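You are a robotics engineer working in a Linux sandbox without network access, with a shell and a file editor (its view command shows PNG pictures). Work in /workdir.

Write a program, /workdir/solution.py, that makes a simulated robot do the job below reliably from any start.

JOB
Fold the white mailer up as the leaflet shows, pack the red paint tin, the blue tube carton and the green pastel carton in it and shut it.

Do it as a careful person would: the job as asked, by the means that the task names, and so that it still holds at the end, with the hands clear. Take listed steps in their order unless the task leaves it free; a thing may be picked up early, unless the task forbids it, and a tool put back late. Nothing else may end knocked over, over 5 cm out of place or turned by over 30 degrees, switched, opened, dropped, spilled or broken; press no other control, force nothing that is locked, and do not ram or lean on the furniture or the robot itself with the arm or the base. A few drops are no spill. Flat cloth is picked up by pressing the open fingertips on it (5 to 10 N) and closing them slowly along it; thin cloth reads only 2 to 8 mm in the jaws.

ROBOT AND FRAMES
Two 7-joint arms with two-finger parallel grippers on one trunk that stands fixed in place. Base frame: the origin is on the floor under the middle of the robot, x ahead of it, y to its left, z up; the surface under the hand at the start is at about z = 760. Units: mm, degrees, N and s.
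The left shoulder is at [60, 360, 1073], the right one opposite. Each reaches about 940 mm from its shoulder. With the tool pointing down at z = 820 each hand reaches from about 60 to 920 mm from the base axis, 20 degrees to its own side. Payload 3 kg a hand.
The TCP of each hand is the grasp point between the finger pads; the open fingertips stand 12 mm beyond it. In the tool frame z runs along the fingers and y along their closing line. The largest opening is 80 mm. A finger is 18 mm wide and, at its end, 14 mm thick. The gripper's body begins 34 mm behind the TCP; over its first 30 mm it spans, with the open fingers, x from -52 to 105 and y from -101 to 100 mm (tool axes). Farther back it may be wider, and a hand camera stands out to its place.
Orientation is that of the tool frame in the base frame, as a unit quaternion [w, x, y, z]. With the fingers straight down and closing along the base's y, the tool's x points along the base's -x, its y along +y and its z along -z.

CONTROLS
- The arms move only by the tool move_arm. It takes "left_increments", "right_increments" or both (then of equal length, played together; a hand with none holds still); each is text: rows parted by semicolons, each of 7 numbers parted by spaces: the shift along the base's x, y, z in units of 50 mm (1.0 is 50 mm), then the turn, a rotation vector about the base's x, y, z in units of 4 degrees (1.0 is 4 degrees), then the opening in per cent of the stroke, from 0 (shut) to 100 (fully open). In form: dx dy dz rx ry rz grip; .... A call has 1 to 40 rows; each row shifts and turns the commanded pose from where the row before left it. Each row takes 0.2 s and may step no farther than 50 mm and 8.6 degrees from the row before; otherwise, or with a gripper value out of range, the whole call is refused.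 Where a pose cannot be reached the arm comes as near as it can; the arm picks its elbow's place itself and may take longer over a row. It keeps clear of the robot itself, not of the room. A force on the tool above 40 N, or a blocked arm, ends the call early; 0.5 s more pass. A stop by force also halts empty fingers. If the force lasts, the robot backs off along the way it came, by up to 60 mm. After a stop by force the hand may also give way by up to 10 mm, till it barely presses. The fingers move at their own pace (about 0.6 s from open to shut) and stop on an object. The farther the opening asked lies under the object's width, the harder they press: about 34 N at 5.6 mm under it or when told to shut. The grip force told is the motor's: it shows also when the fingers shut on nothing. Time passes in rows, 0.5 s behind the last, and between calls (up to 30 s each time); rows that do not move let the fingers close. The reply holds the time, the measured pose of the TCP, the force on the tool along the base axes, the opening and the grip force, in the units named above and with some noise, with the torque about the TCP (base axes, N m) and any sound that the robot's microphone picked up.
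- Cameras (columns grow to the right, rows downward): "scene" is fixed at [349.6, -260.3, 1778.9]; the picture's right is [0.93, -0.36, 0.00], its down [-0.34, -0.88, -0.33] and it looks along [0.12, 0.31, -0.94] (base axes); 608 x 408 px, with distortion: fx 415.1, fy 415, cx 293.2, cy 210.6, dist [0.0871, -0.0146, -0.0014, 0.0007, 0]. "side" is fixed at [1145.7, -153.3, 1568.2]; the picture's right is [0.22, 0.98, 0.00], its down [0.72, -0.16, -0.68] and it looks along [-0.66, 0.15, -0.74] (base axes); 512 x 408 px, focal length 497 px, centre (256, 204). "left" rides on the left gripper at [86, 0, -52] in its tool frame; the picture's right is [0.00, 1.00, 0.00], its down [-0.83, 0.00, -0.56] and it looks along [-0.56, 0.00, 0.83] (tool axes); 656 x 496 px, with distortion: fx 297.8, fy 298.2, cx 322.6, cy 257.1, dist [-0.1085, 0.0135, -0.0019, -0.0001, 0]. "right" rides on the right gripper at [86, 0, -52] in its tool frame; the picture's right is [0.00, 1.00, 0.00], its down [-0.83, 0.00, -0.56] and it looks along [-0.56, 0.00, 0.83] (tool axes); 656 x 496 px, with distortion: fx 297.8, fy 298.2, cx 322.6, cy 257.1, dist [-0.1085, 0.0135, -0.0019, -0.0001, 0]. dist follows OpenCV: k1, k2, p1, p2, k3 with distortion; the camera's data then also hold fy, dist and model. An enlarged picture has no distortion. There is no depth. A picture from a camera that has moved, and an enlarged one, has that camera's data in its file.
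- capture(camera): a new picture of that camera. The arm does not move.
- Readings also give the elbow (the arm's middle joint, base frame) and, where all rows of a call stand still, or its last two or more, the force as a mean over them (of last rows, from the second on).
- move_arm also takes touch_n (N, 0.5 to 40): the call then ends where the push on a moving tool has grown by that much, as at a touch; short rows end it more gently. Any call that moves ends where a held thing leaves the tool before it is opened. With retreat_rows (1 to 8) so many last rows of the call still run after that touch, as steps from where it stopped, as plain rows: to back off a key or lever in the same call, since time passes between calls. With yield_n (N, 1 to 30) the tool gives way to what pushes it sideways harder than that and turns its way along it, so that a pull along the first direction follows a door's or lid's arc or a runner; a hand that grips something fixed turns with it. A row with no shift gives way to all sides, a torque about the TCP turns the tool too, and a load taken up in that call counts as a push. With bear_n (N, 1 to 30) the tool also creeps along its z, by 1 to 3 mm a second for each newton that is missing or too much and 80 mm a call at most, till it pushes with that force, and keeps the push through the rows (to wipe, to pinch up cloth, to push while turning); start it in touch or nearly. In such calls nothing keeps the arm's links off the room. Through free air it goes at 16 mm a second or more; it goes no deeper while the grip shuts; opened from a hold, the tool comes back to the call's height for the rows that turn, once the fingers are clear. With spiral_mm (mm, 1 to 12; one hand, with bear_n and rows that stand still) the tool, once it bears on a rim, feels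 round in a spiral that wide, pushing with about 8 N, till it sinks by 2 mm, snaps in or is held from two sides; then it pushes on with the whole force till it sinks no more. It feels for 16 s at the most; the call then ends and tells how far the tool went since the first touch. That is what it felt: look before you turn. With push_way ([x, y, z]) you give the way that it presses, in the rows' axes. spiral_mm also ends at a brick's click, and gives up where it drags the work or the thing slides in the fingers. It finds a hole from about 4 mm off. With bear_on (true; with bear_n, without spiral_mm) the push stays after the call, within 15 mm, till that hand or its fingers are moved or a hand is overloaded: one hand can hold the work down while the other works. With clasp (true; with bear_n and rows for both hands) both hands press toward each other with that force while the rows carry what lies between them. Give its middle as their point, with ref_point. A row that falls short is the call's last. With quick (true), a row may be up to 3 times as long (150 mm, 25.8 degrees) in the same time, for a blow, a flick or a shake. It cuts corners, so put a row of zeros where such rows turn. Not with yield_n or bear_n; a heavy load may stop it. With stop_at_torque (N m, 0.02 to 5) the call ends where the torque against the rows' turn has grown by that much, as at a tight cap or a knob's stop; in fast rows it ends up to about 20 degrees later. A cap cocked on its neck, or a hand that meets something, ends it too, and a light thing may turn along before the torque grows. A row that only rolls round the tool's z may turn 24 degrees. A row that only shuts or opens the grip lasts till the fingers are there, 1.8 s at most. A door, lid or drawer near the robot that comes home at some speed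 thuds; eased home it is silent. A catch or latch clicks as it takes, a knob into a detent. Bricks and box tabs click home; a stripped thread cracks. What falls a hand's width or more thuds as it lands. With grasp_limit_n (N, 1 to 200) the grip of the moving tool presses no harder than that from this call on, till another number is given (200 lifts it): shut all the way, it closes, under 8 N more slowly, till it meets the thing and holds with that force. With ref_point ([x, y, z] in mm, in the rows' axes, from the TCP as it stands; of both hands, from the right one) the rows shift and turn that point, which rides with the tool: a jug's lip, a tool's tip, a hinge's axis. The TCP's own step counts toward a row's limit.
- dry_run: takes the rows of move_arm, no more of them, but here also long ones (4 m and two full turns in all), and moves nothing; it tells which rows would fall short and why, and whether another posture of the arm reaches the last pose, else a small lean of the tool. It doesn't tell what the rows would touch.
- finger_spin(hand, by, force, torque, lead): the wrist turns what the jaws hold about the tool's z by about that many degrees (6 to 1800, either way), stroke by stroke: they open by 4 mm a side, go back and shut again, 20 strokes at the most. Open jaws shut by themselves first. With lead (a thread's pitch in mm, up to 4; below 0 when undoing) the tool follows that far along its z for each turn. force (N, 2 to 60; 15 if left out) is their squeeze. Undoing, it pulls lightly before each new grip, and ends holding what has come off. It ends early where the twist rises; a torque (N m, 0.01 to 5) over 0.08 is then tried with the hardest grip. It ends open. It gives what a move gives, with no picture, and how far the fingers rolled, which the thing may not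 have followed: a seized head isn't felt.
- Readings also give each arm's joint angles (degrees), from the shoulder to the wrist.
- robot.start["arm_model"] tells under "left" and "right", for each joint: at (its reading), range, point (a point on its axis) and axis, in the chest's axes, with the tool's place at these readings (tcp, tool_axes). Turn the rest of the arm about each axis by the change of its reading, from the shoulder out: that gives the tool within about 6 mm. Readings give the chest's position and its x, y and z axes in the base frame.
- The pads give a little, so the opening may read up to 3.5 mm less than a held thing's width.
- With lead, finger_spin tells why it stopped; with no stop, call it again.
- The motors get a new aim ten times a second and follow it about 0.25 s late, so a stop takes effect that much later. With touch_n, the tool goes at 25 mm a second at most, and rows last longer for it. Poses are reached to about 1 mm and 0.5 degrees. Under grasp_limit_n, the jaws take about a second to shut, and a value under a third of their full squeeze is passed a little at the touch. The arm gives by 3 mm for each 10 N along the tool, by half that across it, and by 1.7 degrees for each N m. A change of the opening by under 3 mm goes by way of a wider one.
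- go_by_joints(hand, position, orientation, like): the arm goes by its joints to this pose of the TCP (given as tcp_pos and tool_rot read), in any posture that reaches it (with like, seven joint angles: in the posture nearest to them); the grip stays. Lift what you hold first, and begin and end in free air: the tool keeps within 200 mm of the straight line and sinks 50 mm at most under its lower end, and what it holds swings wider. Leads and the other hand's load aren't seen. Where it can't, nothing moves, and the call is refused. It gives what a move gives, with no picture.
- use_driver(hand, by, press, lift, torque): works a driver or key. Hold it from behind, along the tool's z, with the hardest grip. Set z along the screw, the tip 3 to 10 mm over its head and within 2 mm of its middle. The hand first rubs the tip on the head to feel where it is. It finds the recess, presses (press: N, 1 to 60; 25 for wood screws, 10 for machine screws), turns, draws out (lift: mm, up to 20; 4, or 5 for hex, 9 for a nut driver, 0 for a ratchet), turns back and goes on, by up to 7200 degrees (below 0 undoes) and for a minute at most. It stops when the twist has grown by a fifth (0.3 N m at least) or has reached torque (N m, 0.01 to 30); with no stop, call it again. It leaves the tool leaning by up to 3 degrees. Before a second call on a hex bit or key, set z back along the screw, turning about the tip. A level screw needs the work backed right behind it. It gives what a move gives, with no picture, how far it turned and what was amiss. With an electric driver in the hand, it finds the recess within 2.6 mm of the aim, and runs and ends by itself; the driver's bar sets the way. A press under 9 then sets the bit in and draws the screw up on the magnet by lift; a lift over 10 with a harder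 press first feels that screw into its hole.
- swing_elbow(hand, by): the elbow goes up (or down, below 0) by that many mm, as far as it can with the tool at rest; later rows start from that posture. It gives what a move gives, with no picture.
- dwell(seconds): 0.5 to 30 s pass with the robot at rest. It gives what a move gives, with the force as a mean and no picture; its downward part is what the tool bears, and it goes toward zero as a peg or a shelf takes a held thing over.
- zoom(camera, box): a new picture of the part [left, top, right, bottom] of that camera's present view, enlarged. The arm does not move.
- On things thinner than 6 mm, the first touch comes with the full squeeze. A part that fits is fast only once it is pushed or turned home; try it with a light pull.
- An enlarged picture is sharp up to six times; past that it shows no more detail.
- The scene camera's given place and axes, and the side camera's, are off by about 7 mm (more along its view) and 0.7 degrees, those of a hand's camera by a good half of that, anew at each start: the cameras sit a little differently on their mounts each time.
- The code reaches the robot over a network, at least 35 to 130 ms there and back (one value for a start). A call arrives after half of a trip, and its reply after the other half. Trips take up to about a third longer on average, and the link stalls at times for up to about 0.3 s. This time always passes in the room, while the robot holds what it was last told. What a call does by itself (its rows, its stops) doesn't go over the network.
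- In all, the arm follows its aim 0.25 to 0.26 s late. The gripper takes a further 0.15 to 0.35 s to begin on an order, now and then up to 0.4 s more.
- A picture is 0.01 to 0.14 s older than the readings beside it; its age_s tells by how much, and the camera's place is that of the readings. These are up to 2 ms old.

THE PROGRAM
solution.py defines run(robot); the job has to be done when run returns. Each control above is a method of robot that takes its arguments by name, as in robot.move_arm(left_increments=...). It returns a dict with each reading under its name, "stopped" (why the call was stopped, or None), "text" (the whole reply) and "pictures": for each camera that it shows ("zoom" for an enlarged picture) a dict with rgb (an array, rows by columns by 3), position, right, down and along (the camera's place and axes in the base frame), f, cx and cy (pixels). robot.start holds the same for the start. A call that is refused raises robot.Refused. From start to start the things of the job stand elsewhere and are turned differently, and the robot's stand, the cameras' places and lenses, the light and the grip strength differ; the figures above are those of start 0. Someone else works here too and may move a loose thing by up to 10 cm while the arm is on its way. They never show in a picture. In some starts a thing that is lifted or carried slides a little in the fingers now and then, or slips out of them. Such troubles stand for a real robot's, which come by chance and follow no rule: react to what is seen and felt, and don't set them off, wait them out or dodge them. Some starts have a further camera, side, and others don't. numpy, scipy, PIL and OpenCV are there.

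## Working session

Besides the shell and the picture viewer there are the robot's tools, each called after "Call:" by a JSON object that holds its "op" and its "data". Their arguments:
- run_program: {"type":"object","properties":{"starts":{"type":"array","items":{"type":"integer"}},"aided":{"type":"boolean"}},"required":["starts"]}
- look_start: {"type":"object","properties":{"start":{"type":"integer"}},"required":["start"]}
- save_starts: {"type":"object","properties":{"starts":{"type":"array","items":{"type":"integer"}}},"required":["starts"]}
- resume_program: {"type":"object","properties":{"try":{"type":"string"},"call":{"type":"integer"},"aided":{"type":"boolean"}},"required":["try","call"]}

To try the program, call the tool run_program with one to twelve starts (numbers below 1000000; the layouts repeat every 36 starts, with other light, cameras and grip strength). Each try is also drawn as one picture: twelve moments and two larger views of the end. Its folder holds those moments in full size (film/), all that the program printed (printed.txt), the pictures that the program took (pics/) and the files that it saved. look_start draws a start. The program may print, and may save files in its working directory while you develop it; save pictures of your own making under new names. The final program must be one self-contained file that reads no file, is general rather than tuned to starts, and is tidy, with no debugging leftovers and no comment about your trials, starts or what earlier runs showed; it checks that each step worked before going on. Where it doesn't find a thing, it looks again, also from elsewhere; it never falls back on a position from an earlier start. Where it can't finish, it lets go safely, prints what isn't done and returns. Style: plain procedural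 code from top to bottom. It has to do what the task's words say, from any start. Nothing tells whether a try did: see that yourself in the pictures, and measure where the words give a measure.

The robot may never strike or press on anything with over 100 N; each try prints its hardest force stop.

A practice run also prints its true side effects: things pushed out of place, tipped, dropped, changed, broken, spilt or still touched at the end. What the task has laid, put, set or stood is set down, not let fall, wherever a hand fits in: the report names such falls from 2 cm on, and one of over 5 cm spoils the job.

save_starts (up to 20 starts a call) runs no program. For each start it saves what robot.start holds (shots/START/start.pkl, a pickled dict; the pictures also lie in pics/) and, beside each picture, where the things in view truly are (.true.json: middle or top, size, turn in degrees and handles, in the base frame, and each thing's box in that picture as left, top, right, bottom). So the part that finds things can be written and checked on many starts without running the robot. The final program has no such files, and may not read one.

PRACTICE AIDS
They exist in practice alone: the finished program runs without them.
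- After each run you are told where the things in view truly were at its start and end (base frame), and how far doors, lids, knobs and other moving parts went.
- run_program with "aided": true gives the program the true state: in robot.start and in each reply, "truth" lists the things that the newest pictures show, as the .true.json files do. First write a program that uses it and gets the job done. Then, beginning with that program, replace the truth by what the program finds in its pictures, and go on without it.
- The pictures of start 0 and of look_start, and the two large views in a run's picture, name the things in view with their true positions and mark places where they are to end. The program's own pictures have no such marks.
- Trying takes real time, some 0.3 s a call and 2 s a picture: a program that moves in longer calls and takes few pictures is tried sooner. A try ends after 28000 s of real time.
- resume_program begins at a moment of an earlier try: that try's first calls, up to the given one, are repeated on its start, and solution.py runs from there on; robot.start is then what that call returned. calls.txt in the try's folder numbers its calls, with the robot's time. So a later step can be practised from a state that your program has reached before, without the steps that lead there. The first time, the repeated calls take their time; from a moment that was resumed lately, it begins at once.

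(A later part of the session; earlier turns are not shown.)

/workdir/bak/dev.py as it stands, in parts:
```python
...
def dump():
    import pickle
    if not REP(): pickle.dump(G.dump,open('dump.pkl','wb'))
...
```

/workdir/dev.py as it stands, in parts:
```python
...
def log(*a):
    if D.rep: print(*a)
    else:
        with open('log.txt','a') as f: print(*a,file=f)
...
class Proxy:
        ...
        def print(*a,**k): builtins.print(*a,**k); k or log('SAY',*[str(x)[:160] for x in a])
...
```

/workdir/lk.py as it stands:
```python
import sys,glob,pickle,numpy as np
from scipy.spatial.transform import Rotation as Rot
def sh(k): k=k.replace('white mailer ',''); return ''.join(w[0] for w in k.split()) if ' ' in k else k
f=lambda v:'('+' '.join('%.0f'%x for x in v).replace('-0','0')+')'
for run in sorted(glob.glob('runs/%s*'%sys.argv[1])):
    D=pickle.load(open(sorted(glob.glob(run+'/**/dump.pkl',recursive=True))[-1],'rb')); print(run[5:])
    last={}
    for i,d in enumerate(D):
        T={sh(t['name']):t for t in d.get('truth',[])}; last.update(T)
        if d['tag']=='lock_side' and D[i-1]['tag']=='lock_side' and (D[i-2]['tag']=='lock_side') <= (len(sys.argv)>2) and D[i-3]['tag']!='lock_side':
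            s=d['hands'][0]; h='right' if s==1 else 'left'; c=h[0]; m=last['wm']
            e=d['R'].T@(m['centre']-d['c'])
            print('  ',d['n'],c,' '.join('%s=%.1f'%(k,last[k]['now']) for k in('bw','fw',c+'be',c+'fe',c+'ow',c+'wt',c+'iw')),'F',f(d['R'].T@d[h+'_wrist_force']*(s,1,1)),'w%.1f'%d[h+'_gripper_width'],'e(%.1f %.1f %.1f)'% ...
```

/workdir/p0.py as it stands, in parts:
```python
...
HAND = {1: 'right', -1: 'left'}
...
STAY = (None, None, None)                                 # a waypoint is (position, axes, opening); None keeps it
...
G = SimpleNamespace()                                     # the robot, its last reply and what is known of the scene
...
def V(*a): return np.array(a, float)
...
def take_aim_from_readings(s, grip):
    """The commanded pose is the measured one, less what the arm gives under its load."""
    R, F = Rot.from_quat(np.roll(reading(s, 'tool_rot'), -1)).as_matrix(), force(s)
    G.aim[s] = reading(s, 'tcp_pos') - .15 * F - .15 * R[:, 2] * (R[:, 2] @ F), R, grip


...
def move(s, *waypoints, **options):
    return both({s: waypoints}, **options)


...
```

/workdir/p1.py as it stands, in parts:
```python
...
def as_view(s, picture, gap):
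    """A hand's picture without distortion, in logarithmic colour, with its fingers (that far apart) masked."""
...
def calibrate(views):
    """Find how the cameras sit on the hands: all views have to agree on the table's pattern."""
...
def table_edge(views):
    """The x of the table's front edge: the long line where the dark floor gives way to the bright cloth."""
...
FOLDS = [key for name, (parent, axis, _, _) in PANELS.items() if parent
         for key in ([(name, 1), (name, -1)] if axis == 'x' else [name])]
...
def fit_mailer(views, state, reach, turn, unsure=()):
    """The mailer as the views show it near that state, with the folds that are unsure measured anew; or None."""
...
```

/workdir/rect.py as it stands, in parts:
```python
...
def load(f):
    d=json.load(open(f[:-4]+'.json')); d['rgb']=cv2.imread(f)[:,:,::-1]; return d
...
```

```bash
cd /workdir; cat lq; for s in 577 613 32 36; do echo == $s; cut -c1-170 $(find runs/041_start$s -name log.txt) | grep -v '^L.*e(' | head -30; done; python3 lk.py 041
```

```text
#!/bin/bash
# lq RUN : troubles only
for d in /workdir/runs/$1*; do echo -n "${d##*_}: "; python3 - $d/log.txt <<'F'
import sys,re
o=[]
for l in open(sys.argv[1]):
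    l=l.strip()
    if l[0]=='L':
        m=re.search(r'q(\S+) e\((\S+) (\S+) (\S+)\)',l); w=l.split()
        x=[a for a in w if re.match(r'(fw|bw|[lr]lw|lid|tf|[lr]wt)=',a) and '?' not in a]
        if not m or float(m[1])<.6 or max(abs(float(m[i])) for i in(2,3))>3 or abs(float(m[4]))>1.5: o.append(' '.join(w[:1]+w[2:6]))
        o+=x
    elif l[0]=='I': o.append(l)
    elif l[0]=='#':
        if 'changed by as much' in l or 'shut STOP' in l and 'left the tool' in l: continue
        if 'STOP' in l or 'reach' in l: o.append(' '.join(l.split()[:2])+('!' if 'STOP' in l else ' reach'))
print(' '.join(o))
F
done
== 577
#42 park STOP stopped in row 6 (right hand): the force on the tool changed by as much as was asked; the  
#54 park STOP stopped in row 5 (right hand): the force on the tool changed by as much as was asked; the  
#82 slide STOP stopped in row 6 (left hand): the force on the tool passed its limit at 40 N (the readings 
SAY Trying to bring the blank to the edge: stopped in row 6 (left hand): the force on the tool passed its limit at 40 N (the readings are from after the stop); the 
#407 pack STOP stopped in row 5 (left hand): the force on the tool changed by as much as was asked; the c 
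#506 shut STOP stopped in row 3 (right hand): the held thing left the tool; the commanded pose is now the 
SAY The mailer is folded, packed and shut.
== 613
#30 park STOP stopped in row 5 (left hand): the force on the tool changed by as much as was asked; the c 
#42 park STOP stopped in row 5 (right hand): the force on the tool changed by as much as was asked; the  
#64 slide STOP stopped in row 7 (left hand): the force on the tool passed its limit at 40 N (the readings 
SAY Trying to bring the blank to the edge: stopped in row 7 (left hand): the force on the tool passed its limit at 40 N (the readings are from after the stop); the 
#399 pack STOP stopped in row 13 (left hand): the held thing left the tool; the commanded pose is now the 
SAY Packing the red paint tin: what the hand held slipped out
I410 red q0.28 none
I412 red q0.33 none
I414 red q0.13 none
#433 pack STOP stopped in row 5 (left hand): the force on the tool changed by as much as was asked; the c 
#460 pack STOP stopped in row 8 (right hand): the held thing left the tool; the commanded pose is now the 
SAY Packing the blue tube carton: what the hand held slipped out
I471 blu q0.00 none
I473 blu q0.00 none
I475 blu q0.00 none
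#552 shut STOP stopped in row 3 (right hand): the held thing left the tool; the commanded pose is now the 
#557 shut STOP stopped in row 7 (right hand): the held thing left the tool; the commanded pose is now the 
SAY The mailer is folded, packed and shut.
== 32
#53 park STOP stopped in row 3 (right hand): the held thing left the tool; the commanded pose is now the 
SAY Moving the blue tube carton aside: what the hand held slipped out
I66 blu q0.79 none
#82 park STOP stopped in row 11 (right hand): the held thing left the tool; the commanded pose is now th 
SAY Moving the blue tube carton aside: what the hand held slipped out
#434 pack STOP stopped in row 5 (left hand): the force on the tool changed by as much as was asked; the c 
SAY The mailer is folded, packed and shut.
== 36
I46 gre q0.67 (-0.5 2.5 1.2)
#54 park STOP stopped in row 5 (right hand): the force on the tool changed by as much as was asked; the  
#380 pack STOP stopped in row 5 (left hand): the force on the tool changed by as much as was asked; the c 
L492 t962 q0.17 lid=90/43 tf=90/54
#506 shut right hand out of reach, approached as far as the arm can: row 1 (row 1: joint 5 at its end (1 is at the shoulder); short by 2.0 mm and 3.0 degrees) 
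#507 shut right hand out of reach, approached as far as the arm can: row 2 (row 2: joint 5 at its end (1 is at the shoulder); short by 4.0 mm and 4.0 degrees) 
#508 shut right hand out of reach, approached as far as the arm can: row 1 (row 1: joint 5 at its end (1 is at the shoulder); short by 3.0 mm and 2.0 degrees) 
#509 shut right hand out of reach, approached as far as the arm can: row 4 (row 4: joint 5 at its end (1 is at the shoulder); short by 7.0 mm and 1.0 degrees) 
#511 shut right hand out of reach, approached as far as the arm can: row 2 (row 2: joint 5 at its end (1 is at the shoulder); short by 3.0 mm and 2.0 degrees) 
#516 shut right hand out of reach, approached as far as the arm can: row 2 (row 2: joint 5 at its end (1 is at the shoulder); short by 7.0 mm and 0.0 degrees) 
SAY Stopped: could not shut the lid. Not done: shut it.
041_start25
   252 l bw=88.4 fw=88.9 lbe=89.5 lfe=89.5 low=90.0 lwt=70.0 liw=110.1 F (1 0 6) w9.0 e(-0.5 1.6 -0.5)  -> click, click 
   284 r bw=88.0 fw=88.8 rbe=89.5 rfe=89.5 row=90.0 rwt=72.3 riw=107.9 F (0 -1 4) w9.1 e(0.5 -0.6 -0.2)  -> click, click 
041_start29
   248 l bw=88.4 fw=89.0 lbe=89.6 lfe=89.6 low=89.7 lwt=91.2 liw=70.8 F (3 -1 2) w21.6 e(-1.1 0.9 -0.4)  ->  click, click
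   281 r bw=88.1 fw=88.8 rbe=89.5 rfe=89.5 row=89.9 rwt=70.7 riw=109.4 F (0 0 5) w9.0 e(-0.4 1.4 -0.1)  -> click, click 
041_start30
   243 l bw=86.4 fw=88.9 lbe=89.5 lfe=89.5 low=90.0 lwt=69.4 liw=110.6 F (-2 -1 7) w9.2 e(0.7 0.1 -0.3)  -> click, click 
   276 r bw=86.4 fw=88.8 rbe=89.5 rfe=89.5 row=90.0 rwt=70.4 riw=109.7 F (-4 -3 6) w9.0 e(-1.2 1.1 -0.2)  -> click, click 
041_start32
   298 l bw=87.1 fw=88.7 lbe=89.5 lfe=89.5 low=89.9 lwt=76.8 liw=103.5 F (2 -3 5) w9.2 e(-0.4 0.8 -0.3)  -> click, click 
   330 r bw=87.1 fw=88.8 rbe=89.5 rfe=89.5 row=89.9 rwt=71.6 riw=108.6 F (1 -2 7) w9.2 e(-0.2 0.4 -0.1)  -> click, click 
041_start34
   234 l bw=88.2 fw=89.3 lbe=89.5 lfe=89.5 low=90.0 lwt=70.6 liw=109.5 F (-1 -1 8) w8.8 e(-0.9 1.5 -0.4)  -> click, click 
   268 r bw=88.2 fw=88.6 rbe=89.6 rfe=89.6 row=90.1 rwt=76.5 riw=103.8 F (2 -1 3) w8.9 e(-0.4 0.1 0.6)  -> click, click 
041_start36
   243 l bw=89.2 fw=88.6 lbe=89.4 lfe=89.4 low=89.3 lwt=74.0 liw=97.8 F (-4 -3 7) w14.3 e(0.6 -0.7 -0.5)  ->  click, click
   276 r bw=88.8 fw=89.5 rbe=89.8 rfe=89.8 row=90.3 rwt=71.2 riw=108.9 F (7 -5 6) w9.1 e(1.3 2.5 0.2)  -> click, click 
041_start577
   269 l bw=86.1 fw=88.8 lbe=89.5 lfe=89.5 low=90.0 lwt=70.2 liw=109.9 F (1 -2 8) w9.0 e(-0.7 0.5 -0.3)  -> click, click 
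   304 r bw=86.1 fw=88.8 rbe=89.5 rfe=89.5 row=90.0 rwt=70.5 riw=109.6 F (1 -3 6) w8.8 e(-0.9 1.7 0.6)  -> click, click 
041_start613
   267 l bw=89.0 fw=88.9 lbe=89.5 lfe=89.5 low=89.9 lwt=71.1 liw=109.0 F (-3 0 6) w9.0 e(-1.5 0.9 0.0)  -> click, click 
   299 r bw=88.8 fw=88.6 rbe=89.6 rfe=89.6 row=90.0 rwt=70.7 riw=109.4 F (1 -4 6) w8.9 e(-0.3 0.4 0.2)  -> click, click 
```

View /workdir/runs/041_start36/film.png

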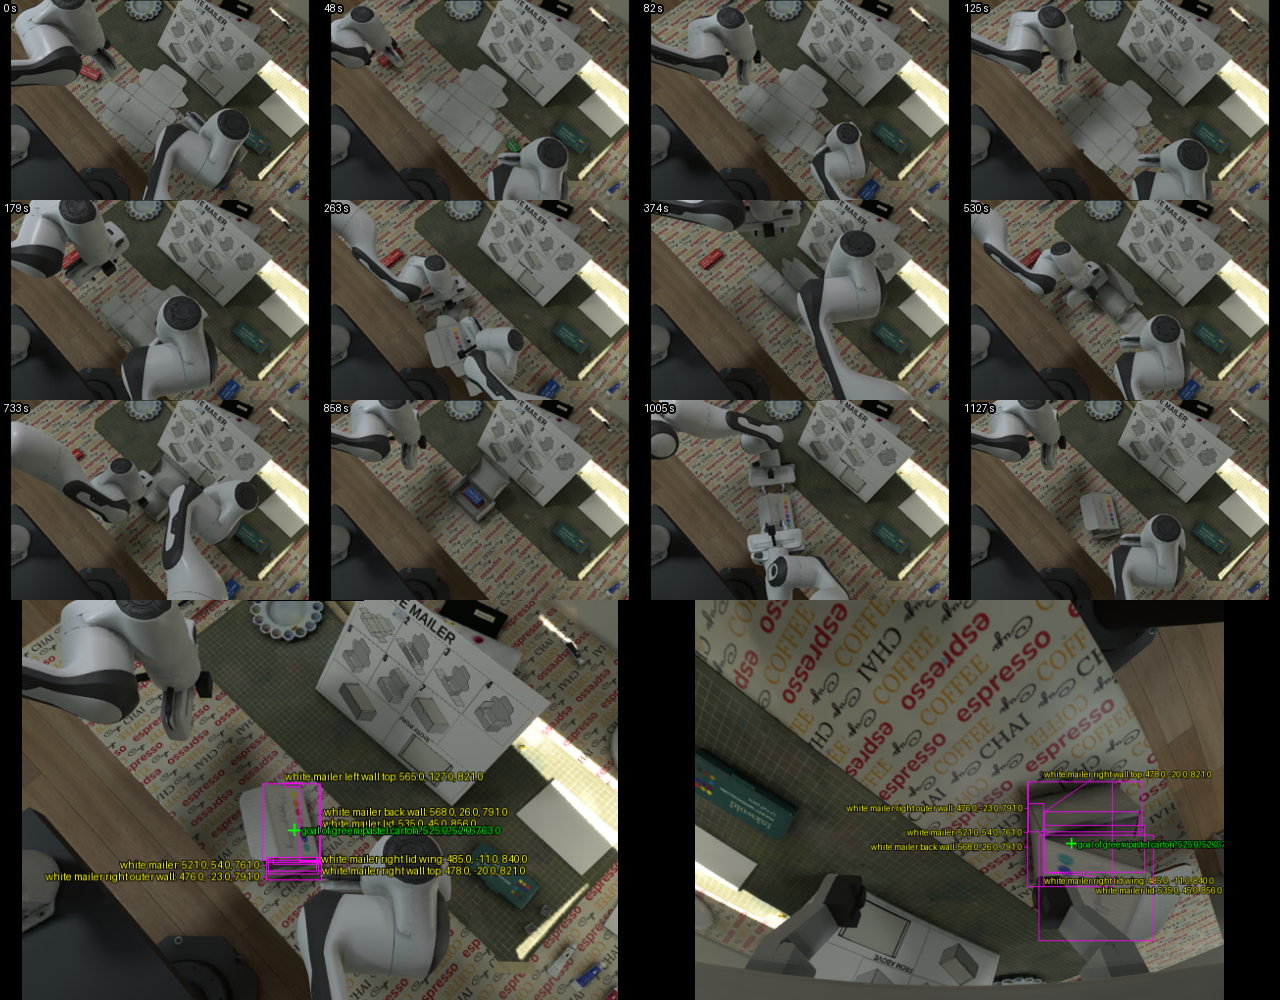

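```bash
cd /workdir; grep '^L' $(find runs/041_start36 -name log.txt) | tail -7; python3 dv.py 041_start36 458 485 wm,lid,tf,llw,rlw,fw p; echo; python3 dv.py 041_start34 440 466 wm,lid,tf,llw,rlw,fw p
```

```text
L395 t799 q0.57 e(2.9 1.8 0.1) 
L423 t841 q0.61 e(2.9 1.8 -0.1) 
L455 t888 q0.60 e(2.9 1.8 0.3) 
L492 t962 q0.17 lid=90/43 tf=90/54
L492 t962 q0.49 e(-0.1 3.1 0.1) lid=45/43 tf=99/54
L528 t1039 q0.50 e(-0.8 4.5 -0.3) lid=50/47 tf=135/48
L562 t1109 q0.52 e(0.3 2.0 0.2) lid=49/49 tf=132/48
458home: (2 -3 2)-0/0 - - 96 98 - l(245 -64 188) F(0 0 -1) w79.9
459lie_down: (2 -3 2)-0/0 - - 96 98 - l(210 20 170) F(1 0 0) w79.9
460shut: (2 -3 2)-0/0 -56 - 96 - 90 l(87 -10 77) F(0 0 0) w49.6
461press: (2 -3 2)-0/0 -56 - 96 - 90 l(87 -10 70) F(0 0 -1) w49.6
462press: (5 -3 2)-0/0 -56 - 96 - 90 l(87 -10 53) F(1 0 3) w49.7
463press: (6 -3 2)-0/0 -56 - 96 - 90 l(87 -10 38) F(1 0 2) w49.8
464press: (6 -4 2)-0/0 -56 - 96 - 90 l(87 -10 34) F(-1 -4 16) w49.6
465lie_down: (7 -4 2)-0/0 -56 - 96 - 90 r(254 -67 201) F(0 1 0) w80.0
466lie_down: (7 -4 2)-0/0 -56 - 96 98 90 r(209 19 170) F(0 -1 0) w80.0
467shut: (7 -4 2)-0/0 -56 60 96 98 90 r(61 153 68) F(0 1 0) w0.0
468shut: (14 -28 1)-12/0 18 60 95 98 - r(56 16 119) F(0 1 0) w0.0
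469shut: (12 -62 1)-28/0 32 60 95 98 - r(54 -35 142) F(1 0 1) w48.2
470shut: (12 -63 1)-29/0 36 60 95 98 - r(54 -34 133) F(0 1 0) w47.8
471shut: (12 -63 1)-29/0 37 60 95 98 - r(53 -29 127) F(1 1 2) w47.8
472shut: (12 -63 1)-29/0 34 60 95 98 - r(54 -22 121) F(0 0 2) w47.8
473shut: (12 -63 1)-29/0 29 60 95 98 - r(53 -12 115) F(0 0 1) w47.8
474shut: (12 -64 1)-29/0 27 60 95 98 - r(55 -10 109) F(0 1 1) w47.8
475shut: (12 -64 1)-29/0 40 - 95 98 - r(55 -14 100) F(0 1 4) w47.6
476shut: (12 -64 1)-29/0 57 - 95 98 - r(54 -20 93) F(-2 1 4) w47.6
477shut: (12 -65 1)-29/0 69 - 95 98 - r(53 -23 87) F(-2 1 4) w47.5
478shut: (14 -90 1)-37/0 81 - 95 98 - r(52 -53 75) F(-2 1 3) w47.6
479shut: (16 -91 1)-37/0 85 - 95 98 - r(53 -54 72) F(-1 -2 10) w48.2
480shut: (17 -93 1)-37/0 43 54 95 98 90 r(210 20 167) F(0 1 -1) w48.1
481shut: (17 -93 1)-37/0 43 - 95 98 - l(210 19 167) F(-1 0 0) w49.8
482home: (17 -93 1)-37/0 43 - 95 98 - r(255 -66 188) F(0 0 1) w48.1
483home: (17 -93 1)-37/0 43 54 95 98 - l(246 -64 188) F(1 0 0) w49.8
484run: (17 -93 1)-37/0 43 54 95 98 - r(151 -19 327) F(0 -1 2) w80.0 l(148 -19 330) F(0 0 0) w79.6
485run: (17 -93 1)-37/0 43 54 95 98 -

440home: (2 -3 1)-1/0 - - 92 97 - l(251 -51 188) F(-1 1 -1) w80.1
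441lie_down: (2 -3 1)-1/0 - - 92 97 - l(211 20 170) F(0 -1 -1) w80.1
442shut: (2 -3 1)-1/0 -55 - 92 - 90 l(84 -10 78) F(1 0 0) w50.0
443press: (2 -3 1)-1/0 -55 - 92 - 90 l(84 -10 73) F(-1 0 0) w50.0
444press: (2 -3 1)-1/0 -55 - 92 - 90 l(84 -9 69) F(1 -1 14) w50.0
445lie_down: (2 -3 1)-1/0 -55 - 92 97 90 r(209 20 170) F(0 -1 -1) w79.9
446shut: (2 -3 1)-1/0 -55 58 92 97 90 r(59 157 69) F(0 0 0) w0.0
447shut: (2 -3 1)-1/0 44 58 92 97 - r(56 10 119) F(0 1 1) w0.0
448shut: (2 -3 1)-1/0 40 58 92 97 90 r(55 -33 141) F(-1 1 1) w48.3
449shut: (2 -3 1)-1/0 41 74 92 97 - r(54 -34 134) F(1 0 0) w48.3
450shut: (2 -3 1)-1/0 41 88 92 97 - r(56 -29 127) F(-2 -2 2) w48.5
451shut: (2 -3 1)-1/0 40 102 92 97 - r(57 -21 122) F(-1 -3 2) w48.5
452shut: (2 -3 1)-1/0 39 113 92 97 - r(56 -13 116) F(1 -2 1) w48.5
453shut: (2 -3 1)-1/0 40 121 92 96 - r(55 -9 110) F(-1 -2 2) w48.7
454shut: (3 -4 1)-1/0 47 124 92 92 - r(55 -13 101) F(1 -2 2) w48.6
455shut: (3 -4 1)-1/0 54 122 92 92 - r(55 -18 94) F(-2 1 3) w49.1
456shut: (3 -4 1)-1/0 - - 92 92 - r(55 -23 87) F(0 -2 6) w48.9
457shut: (3 -4 1)-1/0 - - 92 92 - r(56 -35 89) F(0 0 1) w48.1 STOPn row 7 (right hand): the held thing left the tool; the commanded 
458shut: (3 -4 1)-1/0 - - 92 92 - r(55 -51 74) F(-1 -1 4) w48.1
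459shut: (3 -4 1)-1/0 - - 92 92 - r(55 -51 67) F(1 -3 10) w47.6
460shut: (3 -4 1)-1/0 91 88 92 - 89 r(212 19 166) F(0 0 1) w48.1
461shut: (3 -4 1)-1/0 - - 92 92 - l(211 20 167) F(0 -1 0) w50.1
462home: (3 -4 1)-1/0 - - 92 92 - r(249 -74 188) F(-1 1 0) w48.1
463home: (3 -4 1)-1/0 - - 92 92 - l(251 -51 188) F(-1 0 0) w50.1
464run: (3 -4 1)-1/0 91 - 92 92 - r(149 -28 327) F(0 1 0) w80.2 l(152 -13 330) F(-1 0 0) w79.7
465run: (3 -4 1)-1/0 91 - 92 92 -
466run: (3 -4 1)-1/0 91 - 92 92 -
```

```bash
cd /workdir; python3 dv.py 041_start577 77 90 wm p; python3 dv.py 041_start613 60 66 wm p; python3 - <<'E'
import pickle,glob,numpy as np
D=pickle.load(open(glob.glob('runs/041_start32/**/dump.pkl',recursive=True)[0],'rb'))
for d in D:
    if d['stopped'] and 'changed by' not in d['stopped'] or 'limit' in d['text'] and 'grasp' not in d['text']: print(d['n'],d['tag'],d['text'][:300].replace('\n',' '))
for r in sorted(glob.glob('runs/041*')):
    print(r[9:], *[l.split()[3]+l.split()[4]+' '+l.split()[5] for l in open(glob.glob(r+'/**/log.txt',recursive=True)[0]) if l[0]=='L' and ' e(' in l][-9:-1])
E
grep -n "beside(-1" bak/039/p3.py
```

```text
77fold_up: (-15 11 2)8/0
78home: (1 -2 2)0/0 r(281 88 186) F(1 -1 -1) w80.1 l(214 154 188) F(0 0 -1) w79.7
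79slide: (1 -2 2)0/0 r(183 23 111) F(-1 -1 -1) w0.3 l(183 25 111) F(0 0 1) w0.1
80slide: (1 -2 2)0/0 r(185 27 8) F(0 0 0) w0.3 l(186 25 8) F(0 0 0) w0.1
81slide: (1 -2 2)0/0 r(185 27 3) F(1 -2 5) w0.3 l(186 25 3) F(2 -1 6) w0.1
82slide: (4 -7 2)-3/0 r(190 14 4) F(0 0 -1) w0.3 l(180 27 3) F(0 0 0) w13.9 STOPn row 6 (left hand): the force on the tool passed its limit at 40 
83back_off: (4 -7 2)-3/0 r(189 15 4) F(0 0 0) w15.8
84back_off: (4 -7 2)-3/0 r(191 15 73) F(0 0 0) w15.8
85back_off: (4 -7 2)-3/0 r(238 9 247) F(0 1 1) w15.8
86home: (4 -7 2)-3/0 r(282 87 186) F(0 0 0) w15.8
87back_off: (4 -7 2)-3/0 l(180 27 3) F(0 0 0) w16.1
88back_off: (4 -7 2)-3/0 l(180 27 73) F(0 1 0) w16.1
89back_off: (4 -7 2)-3/0 l(230 34 248) F(0 0 -1) w16.1
90home: (4 -7 2)-3/0 l(215 154 188) F(0 0 0) w16.1
60home: (1 0 2)-0/0 l(77 169 189) F(0 0 0) w59.6
61slide: (1 0 2)-0/0 r(183 -27 111) F(0 0 0) w0.1 l(184 25 110) F(-1 1 -1) w0.2
62slide: (1 0 2)-0/0 r(187 -23 9) F(0 0 0) w0.1 l(185 23 10) F(1 0 1) w0.2
63slide: (1 0 2)-0/1 r(187 -22 4) F(0 -2 5) w0.1 l(186 23 4) F(0 0 6) w0.2
64slide: (4 -8 2)-3/0 r(187 -42 3) F(1 0 1) w0.1 l(181 27 3) F(1 0 3) w13.5 STOPn row 7 (left hand): the force on the tool passed its limit at 40 
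65back_off: (4 -8 2)-3/0 r(187 -42 3) F(1 0 0) w16.2
66back_off: (4 -8 2)-3/0 r(187 -41 74) F(0 0 0) w16.2
53 park t: 84.2 left_tcp_pos: [539.8, 248.6, 962.6] left_tool_rot: [0.0, 0.383, 0.924, 0.0] left_wrist_force: [-0.9, -1.2, 0.3] left_torque: [0.11, -0.04, -0.01] left_gripper_width: 59.7 left_finger_force: 0.2 left_joint angles: [-77.0, 24.4, 91.1, 135.1, -32.4, 50.2, -8.7] left_elbow: [169.0, 467.4, 1364.2
82 park t: 127.9 left_tcp_pos: [540.0, 249.7, 960.8] left_tool_rot: [-0.001, 0.383, 0.924, 0.0] left_wrist_force: [0.6, -0.3, 0.0] left_torque: [0.03, -0.01, 0.04] left_gripper_width: 79.8 left_finger_force: 0.0 left_joint angles: [-76.7, 24.4, 90.6, 135.1, -32.5, 50.1, -8.8] left_elbow: [169.4, 467.9, 1361
322 meet_edge t: 617.9 left_tcp_pos: [528.8, 138.4, 807.6] left_tool_rot: [0.174, 0.693, 0.68, -0.165] left_wrist_force: [-0.2, 0.7, -0.3] left_torque: [-0.03, -0.04, 0.01] left_gripper_width: 2.9 left_finger_force: 27.2 left_joint angles: [-59.3, 72.8, 67.7, 131.6, -75.9, 36.7, -32.2] left_elbow: [287.7, 591.8, 
start25 e(0.6-0.5 0.2) e(0.1-0.0 -0.2) e(0.50.8 -1.2) e(-0.00.8 -0.2) e(2.50.6 -0.8) e(2.1-0.4 -0.3) e(2.1-0.4 -0.3) e(2.1-0.4 -0.2)
start29 e(-2.5-0.4 0.1) e(-1.60.1 -0.2) e(-0.2-0.0 -1.0) e(-1.20.5 0.0) e(0.2-0.2 0.1) e(0.4-0.2 0.1) e(-0.1-0.2 0.2) e(-0.10.3 -0.1)
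start30 e(1.9-1.2 0.2) e(1.40.8 0.5) e(1.4-0.2 0.2) e(2.0-0.1 0.4) e(1.9-0.6 0.7) e(1.9-1.1 -0.1) e(1.9-1.1 -0.1) e(2.4-0.6 -0.3)
start32 e(0.6-0.2 0.1) e(1.60.8 -0.1) e(-3.00.8 -0.7) e(-3.50.9 -0.1) e(0.5-0.1 -0.4) e(1.00.5 -0.6) e(1.10.5 -0.6) e(0.70.5 -0.5)
start34 e(0.90.6 0.4) e(1.91.8 -0.3) e(0.42.1 -0.0) e(0.91.7 0.3) e(2.01.8 0.5) e(2.51.9 0.7) e(3.02.3 0.5) e(2.61.9 0.7)
start36 e(3.41.9 -0.6) e(-1.32.4 0.4) e(4.62.4 -0.2) e(2.91.8 0.1) e(2.91.8 -0.1) e(2.91.8 0.3) e(-0.13.1 0.1) e(-0.84.5 -0.3)
start577 e(3.40.0 0.4) e(3.60.3 -0.0) e(2.2-0.2 -0.5) e(2.2-0.1 -0.5) e(4.7-0.1 1.0) e(3.80.0 0.7) e(3.80.6 0.7) e(3.80.2 0.9)
start613 e(-0.40.8 -0.2) e(-1.1-0.6 0.3) e(-0.8-0.6 -0.3) e(-1.3-0.6 -0.5) e(3.0-1.1 1.0) e(2.2-0.7 0.6) e(2.2-0.7 0.4) e(2.2-0.7 0.7)
318:    move(-1, *[beside(-1, (x, -8, z), at=(9, 0, 0), grip=50) for x, z in ((130, 90), (85.5, 70))])
```

```bash
cd /workdir; python3 - <<'E'
import pickle,glob,numpy as np
np.set_printoptions(precision=1,suppress=True,linewidth=200)
for r,ns in (('577',(79,80,81,82)),('613',(61,62,63,64))):
  D=pickle.load(open(glob.glob('runs/041_start%s/**/dump.pkl'%r,recursive=True)[0],'rb'))
  for d in D:
    if d['n'] in ns: print(r,d['n'],'box',d['c'],np.degrees(np.arctan2(d['R'][1,0],d['R'][0,0])).round(),'L',d['left_tcp_pos'],d['left_joint angles'],d['left_elbow'],'R',d['right_tcp_pos'],d['left_gripper_width'],d['left_finger_force'])
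  print([d['text'][-500:] for d in D if d['n']==ns[-1]])
E
python3 dv.py 041_start32 318 326 wm,row,rwt,riw p; python3 - <<'E'
import pickle,glob
D=pickle.load(open(glob.glob('/workdir/runs/041_start32/**/dump.pkl',recursive=True)[0],'rb'))
print([d['stopped'] for d in D if d['n']==322])
E
```

```text
577 79 box [416.5  16.  760. ] -82.0 L [416.7, 200.8, 883.2] [-80.1, 23.7, 96.9, 155.1, -43.1, 36.1, 58.6] [160.8, 460.6, 1365.0] R [464.1, -162.6, 882.6] 0.1 34.2
577 80 box [416.5  16.  760. ] -82.0 L [416.3, 203.3, 780.0] [-39.3, 28.8, 50.1, 150.1, -65.2, 24.3, 74.2] [257.0, 439.2, 1324.6] R [468.5, -163.8, 779.8] 0.1 34.0
577 81 box [416.5  16.  760. ] -82.0 L [416.2, 203.9, 775.2] [-38.1, 29.5, 48.6, 149.6, -66.8, 24.0, 75.3] [258.0, 436.9, 1323.7] R [468.2, -163.4, 775.2] 0.1 34.2
577 82 box [416.5  16.  760. ] -82.0 L [418.6, 198.2, 775.4] [-37.6, 30.2, 48.8, 149.0, -66.8, 24.3, 73.6] [262.7, 437.6, 1322.2] R [456.6, -169.8, 775.5] 13.9 0.5
["1.4, -62.1, 28.3, 67.7]\nright_elbow: [282.7, -428.1, 1300.3]\nleft joints allow a turn about the tool's z of: [290.0, -140.0]\nright joints allow a turn about the tool's z of: [140.0, -280.0]\nchest position: [-0.4, 0.0, 1073.0]\nchest axes: [[1.0, -0.0001, 0.0003], [0.0001, 1.0, 0.0], [-0.0003, 0.0, 1.0]]\nstops so far: 1, the hardest at 40 N\nstopped in row 6 (left hand): the force on the tool passed its limit at 40 N (the readings are from after the stop); the commanded pose is now the measured one"]
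613 61 box [451.6  86.  760. ] -53.0 L [360.7, 248.3, 881.5] [-106.2, 29.3, 114.1, 167.0, -48.5, 36.3, 71.8] [98.6, 499.6, 1365.1] R [540.4, -77.0, 883.2] 0.2 20.8
613 62 box [451.6  86.  760. ] -53.0 L [358.7, 247.7, 782.3] [-31.2, 15.4, 36.1, 162.6, -61.9, 10.0, 83.7] [210.7, 394.6, 1358.8] R [546.2, -77.0, 780.8] 0.2 20.9
613 63 box [451.6  86.  760. ] -53.0 L [358.0, 248.3, 775.6] [-28.6, 17.0, 32.7, 161.5, -66.8, 9.7, 87.7] [223.5, 398.4, 1353.7] R [546.2, -76.4, 776.4] 0.2 20.7
613 64 box [451.6  86.  760. ] -53.0 L [364.1, 246.2, 775.2] [-29.2, 17.7, 34.0, 160.6, -64.9, 10.9, 83.9] [223.2, 397.6, 1352.5] R [530.3, -88.5, 775.3] 13.5 0.0
["9.8, 122.2, -59.9, 40.2, 52.9]\nright_elbow: [331.0, -404.4, 1245.8]\nleft joints allow a turn about the tool's z of: [300.0, -130.0]\nright joints allow a turn about the tool's z of: [140.0, -260.0]\nchest position: [0.2, -0.1, 1073.0]\nchest axes: [[1.0, 0.0, 0.0001], [0.0, 1.0, 0.0], [-0.0001, 0.0, 1.0]]\nstops so far: 1, the hardest at 40 N\nstopped in row 7 (left hand): the force on the tool passed its limit at 40 N (the readings are from after the stop); the commanded pose is now the measured one"]
318hold_front: (0 -1 2)-0/0 - - - l(50 -55 37) F(1 1 0) w2.9
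319press: (0 0 1)-0/0 - - - l(50 -55 37) F(0 -1 6) w2.9
320press: (0 0 2)-0/0 - - - l(50 -55 37) F(0 -2 12) w2.9
321lift_side_edge: (0 0 2)-0/0 0 0 0 r(230 0 8) F(0 -1 0) w30.3
322meet_edge: (0 0 2)-0/0 0 0 0 r(232 0 0) F(-1 0 0) w30.3 STOP
323meet_edge: (-1 0 2)-0/0 0 0 0 r(224 0 1) F(1 1 0) w30.3
324meet_edge: (-1 0 2)-0/0 0 0 0 r(223 0 0) F(3 0 0) w30.4
325lift_side_edge: (-2 0 2)-0/0 6 7 7 r(215 1 15) F(4 1 1) w30.9
326lift_side_edge: (-1 0 2)-0/0 26 19 12 r(176 -5 59) F(2 0 0) w30.5
['stopped in row 4 (right hand): the force on the tool passed its limit at 40 N (the readings are from after the stop); the commanded pose is now the measured one']
```

```bash
cd /workdir; python3 - <<'E'
import pickle,glob,numpy as np
D=pickle.load(open(glob.glob('runs/041_start577/**/dump.pkl',recursive=True)[0],'rb'))
print(' '.join('%d:%s:%.1f'%(d['n'],d['tag'][:9],d['t']-D[i-1]['t']) for i,d in enumerate(D) if 252<=d['n']<=280))
D=pickle.load(open(glob.glob('runs/041_start29/**/dump.pkl',recursive=True)[0],'rb'))
print(' '.join('%d:%s:%.1f'%(d['n'],d['tag'][:9],d['t']-D[i-1]['t']) for i,d in enumerate(D) if 232<=d['n']<=258))
L=[l.split() for l in open('runs/040_start577/calls.txt') if l[0].isdigit()]
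print(' '.join('%s:%.1f'%(l[0],float(l[1])-float(L[i-1][1])) for i,l in enumerate(L) if 246<=int(l[0])<=346 and l[3]=='move_arm'))
E
ls runs/040_start577/film; python3 dv.py 041_start29 244 254 bw,lbe,lfe,low,lwt,liw p;python3 dv.py 041_start36 239 249 bw,lbe,lfe,low,lwt,liw p
```

```text
00_0s.png
01_34s.png
02_59s.png
03_93s.png
04_125s.png
05_160s.png
06_202s.png
07_264s.png
08_327s.png
09_462s.png
10_573s.png
11_713s.png
244lift_side_edge: - 92 91 28 13 13 l(177 -4 60) F(2 0 1) w30.2
245roll_side: - 92 91 90 23 15 l(74 -11 95) F(2 0 2) w0.0
246roll_side: 88 91 90 89 98 23 l(65 -9 39) F(0 0 2) w48.0
247lock_side: 88 90 90 90 99 48 l(71 -9 22) F(-1 0 1) w34.4
248lock_side: 88 90 90 90 91 71 l(78 -9 23) F(3 -1 2) w21.6 STOPn row 4 (left hand): the held thing left the tool; the commanded p
249lock_side: 88 90 90 90 70 110 l(84 -8 25) F(1 -5 6) w8.6
250lock_side: 88 90 90 90 81 100 l(84 -7 17) F(3 -1 16) w9.5
251lock_side: 88 90 90 90 81 98 l(83 -8 17) F(-1 0 0) w14.6
252lock_side: 88 90 90 90 90 91 l(82 -7 16) F(1 -5 16) w14.6
253lock_side: 88 - 90 90 89 91 l(144 -58 109) F(0 -1 -1) w30.2
254home: 88 - 90 - - 91 l(248 -43 187) F(0 0 1) w30.2
239lift_side_edge: - 93 92 30 14 10 l(176 -2 61) F(2 0 0) w29.7
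240roll_side: - 93 92 90 26 13 l(73 -11 94) F(2 1 0) w0.0
241roll_side: 89 93 92 90 98 22 l(66 -9 38) F(-1 1 2) w48.3
242lock_side: 89 92 92 90 99 48 l(71 -10 23) F(-1 -1 1) w34.7
243lock_side: 89 89 89 89 74 98 l(83 -8 25) F(-4 -3 7) w14.3
244lock_side: 89 90 90 90 78 102 l(85 -8 24) F(1 -1 7) w9.2
245lock_side: 89 90 90 90 81 100 l(85 -6 17) F(0 -2 15) w9.3
246lock_side: 89 90 90 90 81 98 l(86 -7 17) F(1 0 -1) w13.8
247lock_side: 89 90 90 90 89 90 l(85 -7 16) F(1 -5 17) w13.8
248lock_side: 89 - 90 90 89 90 l(146 -57 110) F(0 0 0) w29.9
249home: 89 - 90 - - 90 l(248 -59 188) F(0 0 0) w29.9Traceback (most recent call last):
  File "<stdin>", line 3, in <module>
  File "<stdin>", line 3, in <genexpr>
KeyError: 't'
```

```bash
cd /workdir; python3 - <<'E'
import pickle,glob,numpy as np
def T(run,a,b):
    L=[l.split() for l in open('runs/%s/calls.txt'%run) if l[0].isdigit()]
    try: D={d['n']:d['tag'][:6] for d in pickle.load(open(glob.glob('runs/%s/**/dump.pkl'%run,recursive=True)[0],'rb'))}
    except: D={}
    print(run,' '.join('%s%s:%.1f'%(l[0],D.get(int(l[0]),''),float(l[1])-float(L[i-1][1])) for i,l in enumerate(L) if a<=int(l[0])<=b and l[3]=='move_arm'))
T('041_start577',252,278);T('041_start29',232,256);T('040_start577',246,346)
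E
```

```text
041_start577 252home:5.5 255hold_f:4.8 256press:1.3 257press:1.4 258stand_:3.5 259stand_:7.2 260lift_s:3.3 261meet_e:1.2 262meet_e:1.6 263meet_e:1.5 264lift_s:3.4 265lift_s:2.9 266roll_s:6.2 267roll_s:3.3 268lock_s:1.6 269lock_s:2.3 270lock_s:3.3 271lock_s:1.8 272lock_s:2.2 273lock_s:2.3 274home:1.8 276let_go:2.8 277home:1.7
041_start29 232home:5.6 234hold_f:5.0 235press:1.3 236press:1.4 237stand_:4.3 238stand_:7.2 239lift_s:3.5 240meet_e:1.3 241meet_e:1.6 242meet_e:1.6 243lift_s:3.2 244lift_s:2.9 245roll_s:6.2 246roll_s:3.4 247lock_s:2.3 248lock_s:1.3 249lock_s:2.0 250lock_s:3.4 251lock_s:2.9 252lock_s:2.2 253lock_s:2.2 254home:2.0 255let_go:2.7 256home:1.8
040_start577 246:6.7 249:4.9 250:1.4 251:1.3 252:3.8 253:7.1 254:3.4 255:1.2 256:1.6 257:1.5 258:3.2 259:2.9 260:6.2 261:3.8 262:1.3 263:1.7 264:2.3 265:3.4 266:2.5 267:3.4 268:2.7 269:3.4 270:2.3 271:2.5 272:2.6 273:2.5 276:2.1 279:1.9 282:2.8 285:5.7 288:4.6 289:1.3 290:1.4 291:3.5 292:7.2 293:8.1 294:2.1 295:2.4 296:3.3 297:2.5 298:3.4 299:2.6 300:3.3 301:2.4 302:1.7 304:2.8 305:1.7 308:2.1 311:2.0 314:2.8 317:5.7 320:4.5 321:1.3 322:1.4 323:3.8 324:7.1 325:8.2 326:1.4 327:1.0 328:2.5 329:2.7 330:2.1 331:2.2 332:2.1 333:2.6 334:2.1 335:2.9 336:2.2 337:2.1 338:3.4 339:2.9 340:3.4 341:2.5 342:1.7 344:2.8 345:1.7
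```

View /workdir/runs/040_start577/film/10_573s.png

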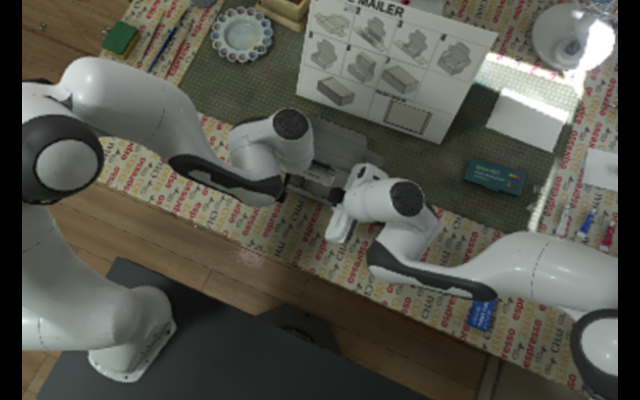

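```bash
cd /workdir; cat > t20.py <<'E'
import json,glob,sys
exec(open('p0.py').read()); exec(open('p1.py').read())
from PIL import Image
run='runs/040_start577/pics/'
def load(n):
    f=glob.glob(run+'%03d_*.png'%n)[0]; j=json.load(open(f[:-4]+'.json')); j['rgb']=np.array(Image.open(f).convert('RGB'))
    return as_view(1 if 'right' in f else -1,j,80)
print(json.load(open(run+'003_right.json')).keys())
G.white={s:V(.06,.02) for s in HAND}
vs=[load(n) for n in (3,4,7,8,10,11,14,15,17,18)]
print(calibrate(vs),G.mount); G.edge=table_edge(vs)
st=dict(dict.fromkeys(FOLDS,0),name='mailer',x=550,y=80,yaw=-90,front=80,back=85,lid=2)
def show(b): print({(k if isinstance(k,str) else k[0]+'lr'[k[1]>0]):round(float(v),1) for k,v in b.items() if k!='name' and v})
def fit(ns,st,uns):
    vs=[load(n) for n in ns]; b=fit_mailer(vs,st,(40,40),8,uns); show(b); return b,vs
b,_=fit((212,213,215,216,219,220),st,['back','front'])
b.update({('front ear',1):90,('back ear',1):90,'back':66})
b,_=fit((245,246,248,249,251,252),b,['back',('front ear',1),('back ear',1)])
b.update({('front ear',-1):90,('back ear',-1):90,'back':66})
b,_=fit((277,278,280,281,283,284),b,['back',('front ear',-1),('back ear',-1),('wing',-1)])
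b.update({('outer',-1):50,('top',-1):46,('inner',-1):50,'back':85})
for ns in ((319,320,322,323,325,326),(354,355,357,358,360,361),(396,397,399,400,402,403)):
    b,vs=fit(ns,b,['back',('outer',-1),('top',-1),('inner',-1),('wing',-1),('back ear',-1),('front ear',-1)])
E
python3 t20.py; grep '^L' $(find runs/041_start577 -name log.txt) | sed -n 6,12p
```

```text
dict_keys(['position', 'right', 'down', 'along', 'f', 'cx', 'cy', 'fy', 'dist', 'model', 'age_s'])
True {1: array([ 0.02879728, -0.46673224, -0.38217819,  5.01024711,  2.87927274,
       -9.67718537]), -1: array([ 0.19124621, -0.56151213,  0.33154333, -0.01229536,  1.71143135,
        0.50404981])}
{'front': 79.5, 'back': 90.0, 'lid': 2.0, 'x': 542.8, 'y': 71.0, 'yaw': -89.6}
{'front': 80.5, 'back': 78.0, 'lid': 3.0, 'front earr': 98.0, 'back earr': 100.0, 'x': 546.1, 'y': 74.0, 'yaw': -88.9}
{'front': 81.0, 'back': 72.0, 'lid': 3.0, 'front earr': 98.0, 'front earl': 96.0, 'back earr': 100.0, 'back earl': 100.5, 'wingl': -1.0, 'x': 549.8, 'y': 74.4, 'yaw': -88.5}
{'front': 80.5, 'back': 84.0, 'lid': 3.0, 'front earr': 98.0, 'front earl': 64.0, 'back earr': 100.0, 'back earl': 86.0, 'wingl': 4.0, 'outerl': 51.0, 'topl': 58.5, 'innerl': 41.0, 'x': 551.8, 'y': 74.4, 'yaw': -89.2}
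{'front': 80.0, 'back': 84.0, 'lid': 3.5, 'front earr': 98.0, 'front earl': 54.5, 'back earr': 100.0, 'back earl': 63.0, 'wingl': 4.5, 'outerl': 49.5, 'topl': 54.5, 'innerl': 40.5, 'x': 554.8, 'y': 74.1, 'yaw': -88.8}
{'front': 81.0, 'back': 78.0, 'lid': 7.5, 'front earr': 98.0, 'front earl': 53.5, 'back earr': 100.0, 'back earl': 92.5, 'wingl': 42.5, 'outerl': 51.0, 'topl': 50.0, 'innerl': 44.0, 'x': 556.3, 'y': 75.9, 'yaw': -88.6}
L148 t241 q0.93 e(2.5 1.5 -0.1) 
L176 t312 q0.79 e(2.6 1.1 0.2) bw=89/88 lbe=0/-14 rbe=0/-14
L191 t337 q0.69 e(0.2 0.5 0.1) lbe=0/-14 rbe=0/-14
L221 t397 q0.73 e(1.5 0.2 0.1) bw=72/73 lbe=0/-11 rfe=100/89 rbe=103/97
L251 t457 q0.72 e(-1.5 0.7 0.3) bw=66/68 lfe=94/91 lbe=96/90 rfe=100/89
L288 t535 q0.72 e(3.4 0.0 0.4) low=90/90 rfe=100/89
L323 t602 q0.75 e(3.6 0.3 -0.0) row=93/90
```

```bash
cd /workdir; cat p0.py > solution.py; cat >> solution.py <<'E'

def tell(r):
    T={t['name'].replace('white mailer ',''):t for t in r.get('truth',[])}
    m=T.get('white mailer')
    print('box',m and (np.round(m['centre'],1),round(m['yaw'],1)),' '.join('%s=%.1f'%(''.join(w[0] for w in k.split()),t['now']) for k,t in T.items() if 'now' in t and 'water' not in k))
    for h in ('left','right'): print('  ',h,r[h+'_tcp_pos'],r[h+'_wrist_force'],r[h+'_gripper_width'],r[h+'_finger_force'],r.get('heard',''))
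def run(robot):
    G.robot,G.reply,G.aim,G.clicks=robot,robot.start,{},0
    tell(robot.start)
    take_aim_from_readings(-1,0); take_aim_from_readings(1,0)
    robot.capture(camera='left'); robot.capture(camera='right')
    move(-1,*[STAY]*14,bear_n=18,push_way=[0,0,-1],grasp_limit_n=10); tell(G.reply)
    robot.capture(camera='left'); robot.capture(camera='right')
E
```

```text
(no output)
```

Call:
{"op": "resume_program", "data": {"try": "040_start577", "call": 264, "aided": true}}

```text
start 577: the program ran to its end; ended at 507 s after 5 calls; force stops 0; side effects: gift mailer front is still touched; gift mailer left side is still touched; gift mailer left inner is still touched; gift mailer left roll is still touched; picture: runs/042_start577/film.png
truly, at the start (base frame, mm): white mailer middle [452.0, 85.0, 762.0], turned -53.0 degrees; red paint tin middle [479.0, 394.0, 769.0], turned 157.0 degrees; white mailer inside top [455.0, 87.0, 764.0], turned -53.0 degrees; blue tube carton middle [404.0, -209.0, 768.0], turned -29.0 degrees; green pastel carton middle [550.0, -384.0, 768.0], turned 176.0 degrees; watercolour set lid middle [734.0, -325.0, 779.0], turned to -0.0 degrees (shut 0.0, open 184.0); pocket watercolour set middle [735.0, -325.0, 768.0], turned -86.0 degrees; white mailer left lid wing middle [525.0, 264.0, 763.0], turned to -0.0 degrees (shut 90.0, open 0.0); white mailer right inner wall middle [562.0, -61.0, 763.0], turned to 0.0 degrees (shut 90.0, open 0.0); white mailer tuck flap middle [647.0, 232.0, 764.0], turned to -0.0 degrees (shut 90.0, open 0.0); white mailer lid middle [584.0, 185.0, 763.0], turned to -0.0 degrees (shut 90.0, open 0.0); white mailer left back ear middle [452.0, 221.0, 762.0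], turned to 0.0 degrees (shut 90.0, open 0.0); white mailer right wall top middle [543.0, -36.0, 763.0], turned to 0.0 degrees (shut 90.0, open 0.0); white mailer back wall middle [519.0, 135.0, 763.0], turned to 0.0 degrees (shut 90.0, open 0.0); empty half pan middle [695.0, -435.0, 767.0], turned -108.0 degrees; white mailer right outer wall middle [523.0, -9.0, 763.0], turned to 0.0 degrees (shut 90.0, open 0.0)
truly, at the end (base frame, mm): white mailer middle [550.0, 74.0, 761.0], turned -90.0 degrees; red paint tin middle [488.0, 481.0, 769.0], turned 179.0 degrees; white mailer inside top [554.0, 74.0, 763.0], turned -90.0 degrees; blue tube carton middle [398.0, -399.0, 768.0], turned 0.0 degrees; green pastel carton middle [545.0, -401.0, 768.0], turned 180.0 degrees; white mailer left outer wall middle [549.0, 163.0, 791.0], turned to 90.4 degrees (shut 90.0, open 0.0); white mailer left inner wall middle [549.0, 155.0, 796.0], turned to 122.0 degrees (shut 90.0, open 0.0); white mailer left front ear middle [519.0, 159.0, 790.0], turned to 90.0 degrees (shut 90.0, open 0.0); white mailer left wall top middle [549.0, 159.0, 823.0], turned to 53.3 degrees (shut 90.0, open 0.0); white mailer right front ear middle [520.0, -11.0, 790.0], turned to 89.4 degrees (shut 90.0, open 0.0); white mailer left back ear middle [585.0, 160.0, 793.0], turned to 89.9 degrees (shut 90.0, open 0.0); white mailer front wall middle [496.0, 74.0, 791.0], turned to 89.9 degrees (shut 90.0, open 0.0); white mailer right outer wall middle [551.0, -44.0, 762.0], turned to 1.0 degrees (shut 90.0, open 0.0); white mailer right back ear middle [586.0, -8.0, 793.0], turned to 95.5 degrees (shut 90.0, open 0.0); white mailer back wall middle [609.0, 75.0, 791.0], turned to 79.8 degrees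 (shut 90.0, open 0.0); white mailer left lid wing middle [617.0, 173.0, 872.0], turned to 7.1 degrees (shut 90.0, open 0.0)
truly, parts that move: watercolour set lid turns from 0 (shut) to 184 (open) degrees: -0 at the start, -0 to -0 on the way, -0 at the end; white mailer left lid wing turns from 90 (shut) to 0 (open) degrees: -0 at the start, -0 to 7.1 on the way, 7.1 at the end; white mailer right inner wall turns from 90 (shut) to 0 (open) degrees: 0 at the start, 0 to 0.3 on the way, 0 at the end; white mailer tuck flap turns from 90 (shut) to 0 (open) degrees: -0 at the start, -0 to 5.1 on the way, 1 at the end; white mailer lid turns from 90 (shut) to 0 (open) degrees: -0 at the start, -0 to 17.5 on the way, 4.3 at the end; white mailer left back ear turns from 90 (shut) to 0 (open) degrees: 0 at the start, -36.2 to 160.9 on the way, 89.9 at the end; white mailer right wall top turns from 90 (shut) to 0 (open) degrees: 0 at the start, -0.1 to 0.5 on the way, 0.4 at the end; white mailer back wall turns from 90 (shut) to 0 (open) degrees: 0 at the start, 0 to 150.1 on the way, 79.8 at the end
box (array([550.,  74., 762.]), -90.0) liw=122.4 low=90.4 lfe=89.9 lwt=56.9 rfe=89.4 lbe=90.0 fw=90.0 row=0.9 rbe=95.5 bw=78.2 llw=7.0
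   left [538.8, 159.3, 793.4] [-1.7, -0.7, 0.7] 8.4 42.5 
   right [496.2, 17.2, 807.1] [-1.8, -3.0, 12.5] 3.1 44.0 
box (array([550.,  74., 761.]), -90.0) low=90.4 liw=122.1 lfe=90.0 lwt=53.1 rfe=89.4 lbe=89.9 fw=89.9 row=1.0 rbe=95.5 bw=79.8 llw=7.1
   left [539.6, 157.9, 791.2] [-4.8, 1.4, 17.2] 11.9 9.5 
   right [496.3, 17.2, 807.1] [-1.9, -1.4, 12.8] 3.1 44.4
```

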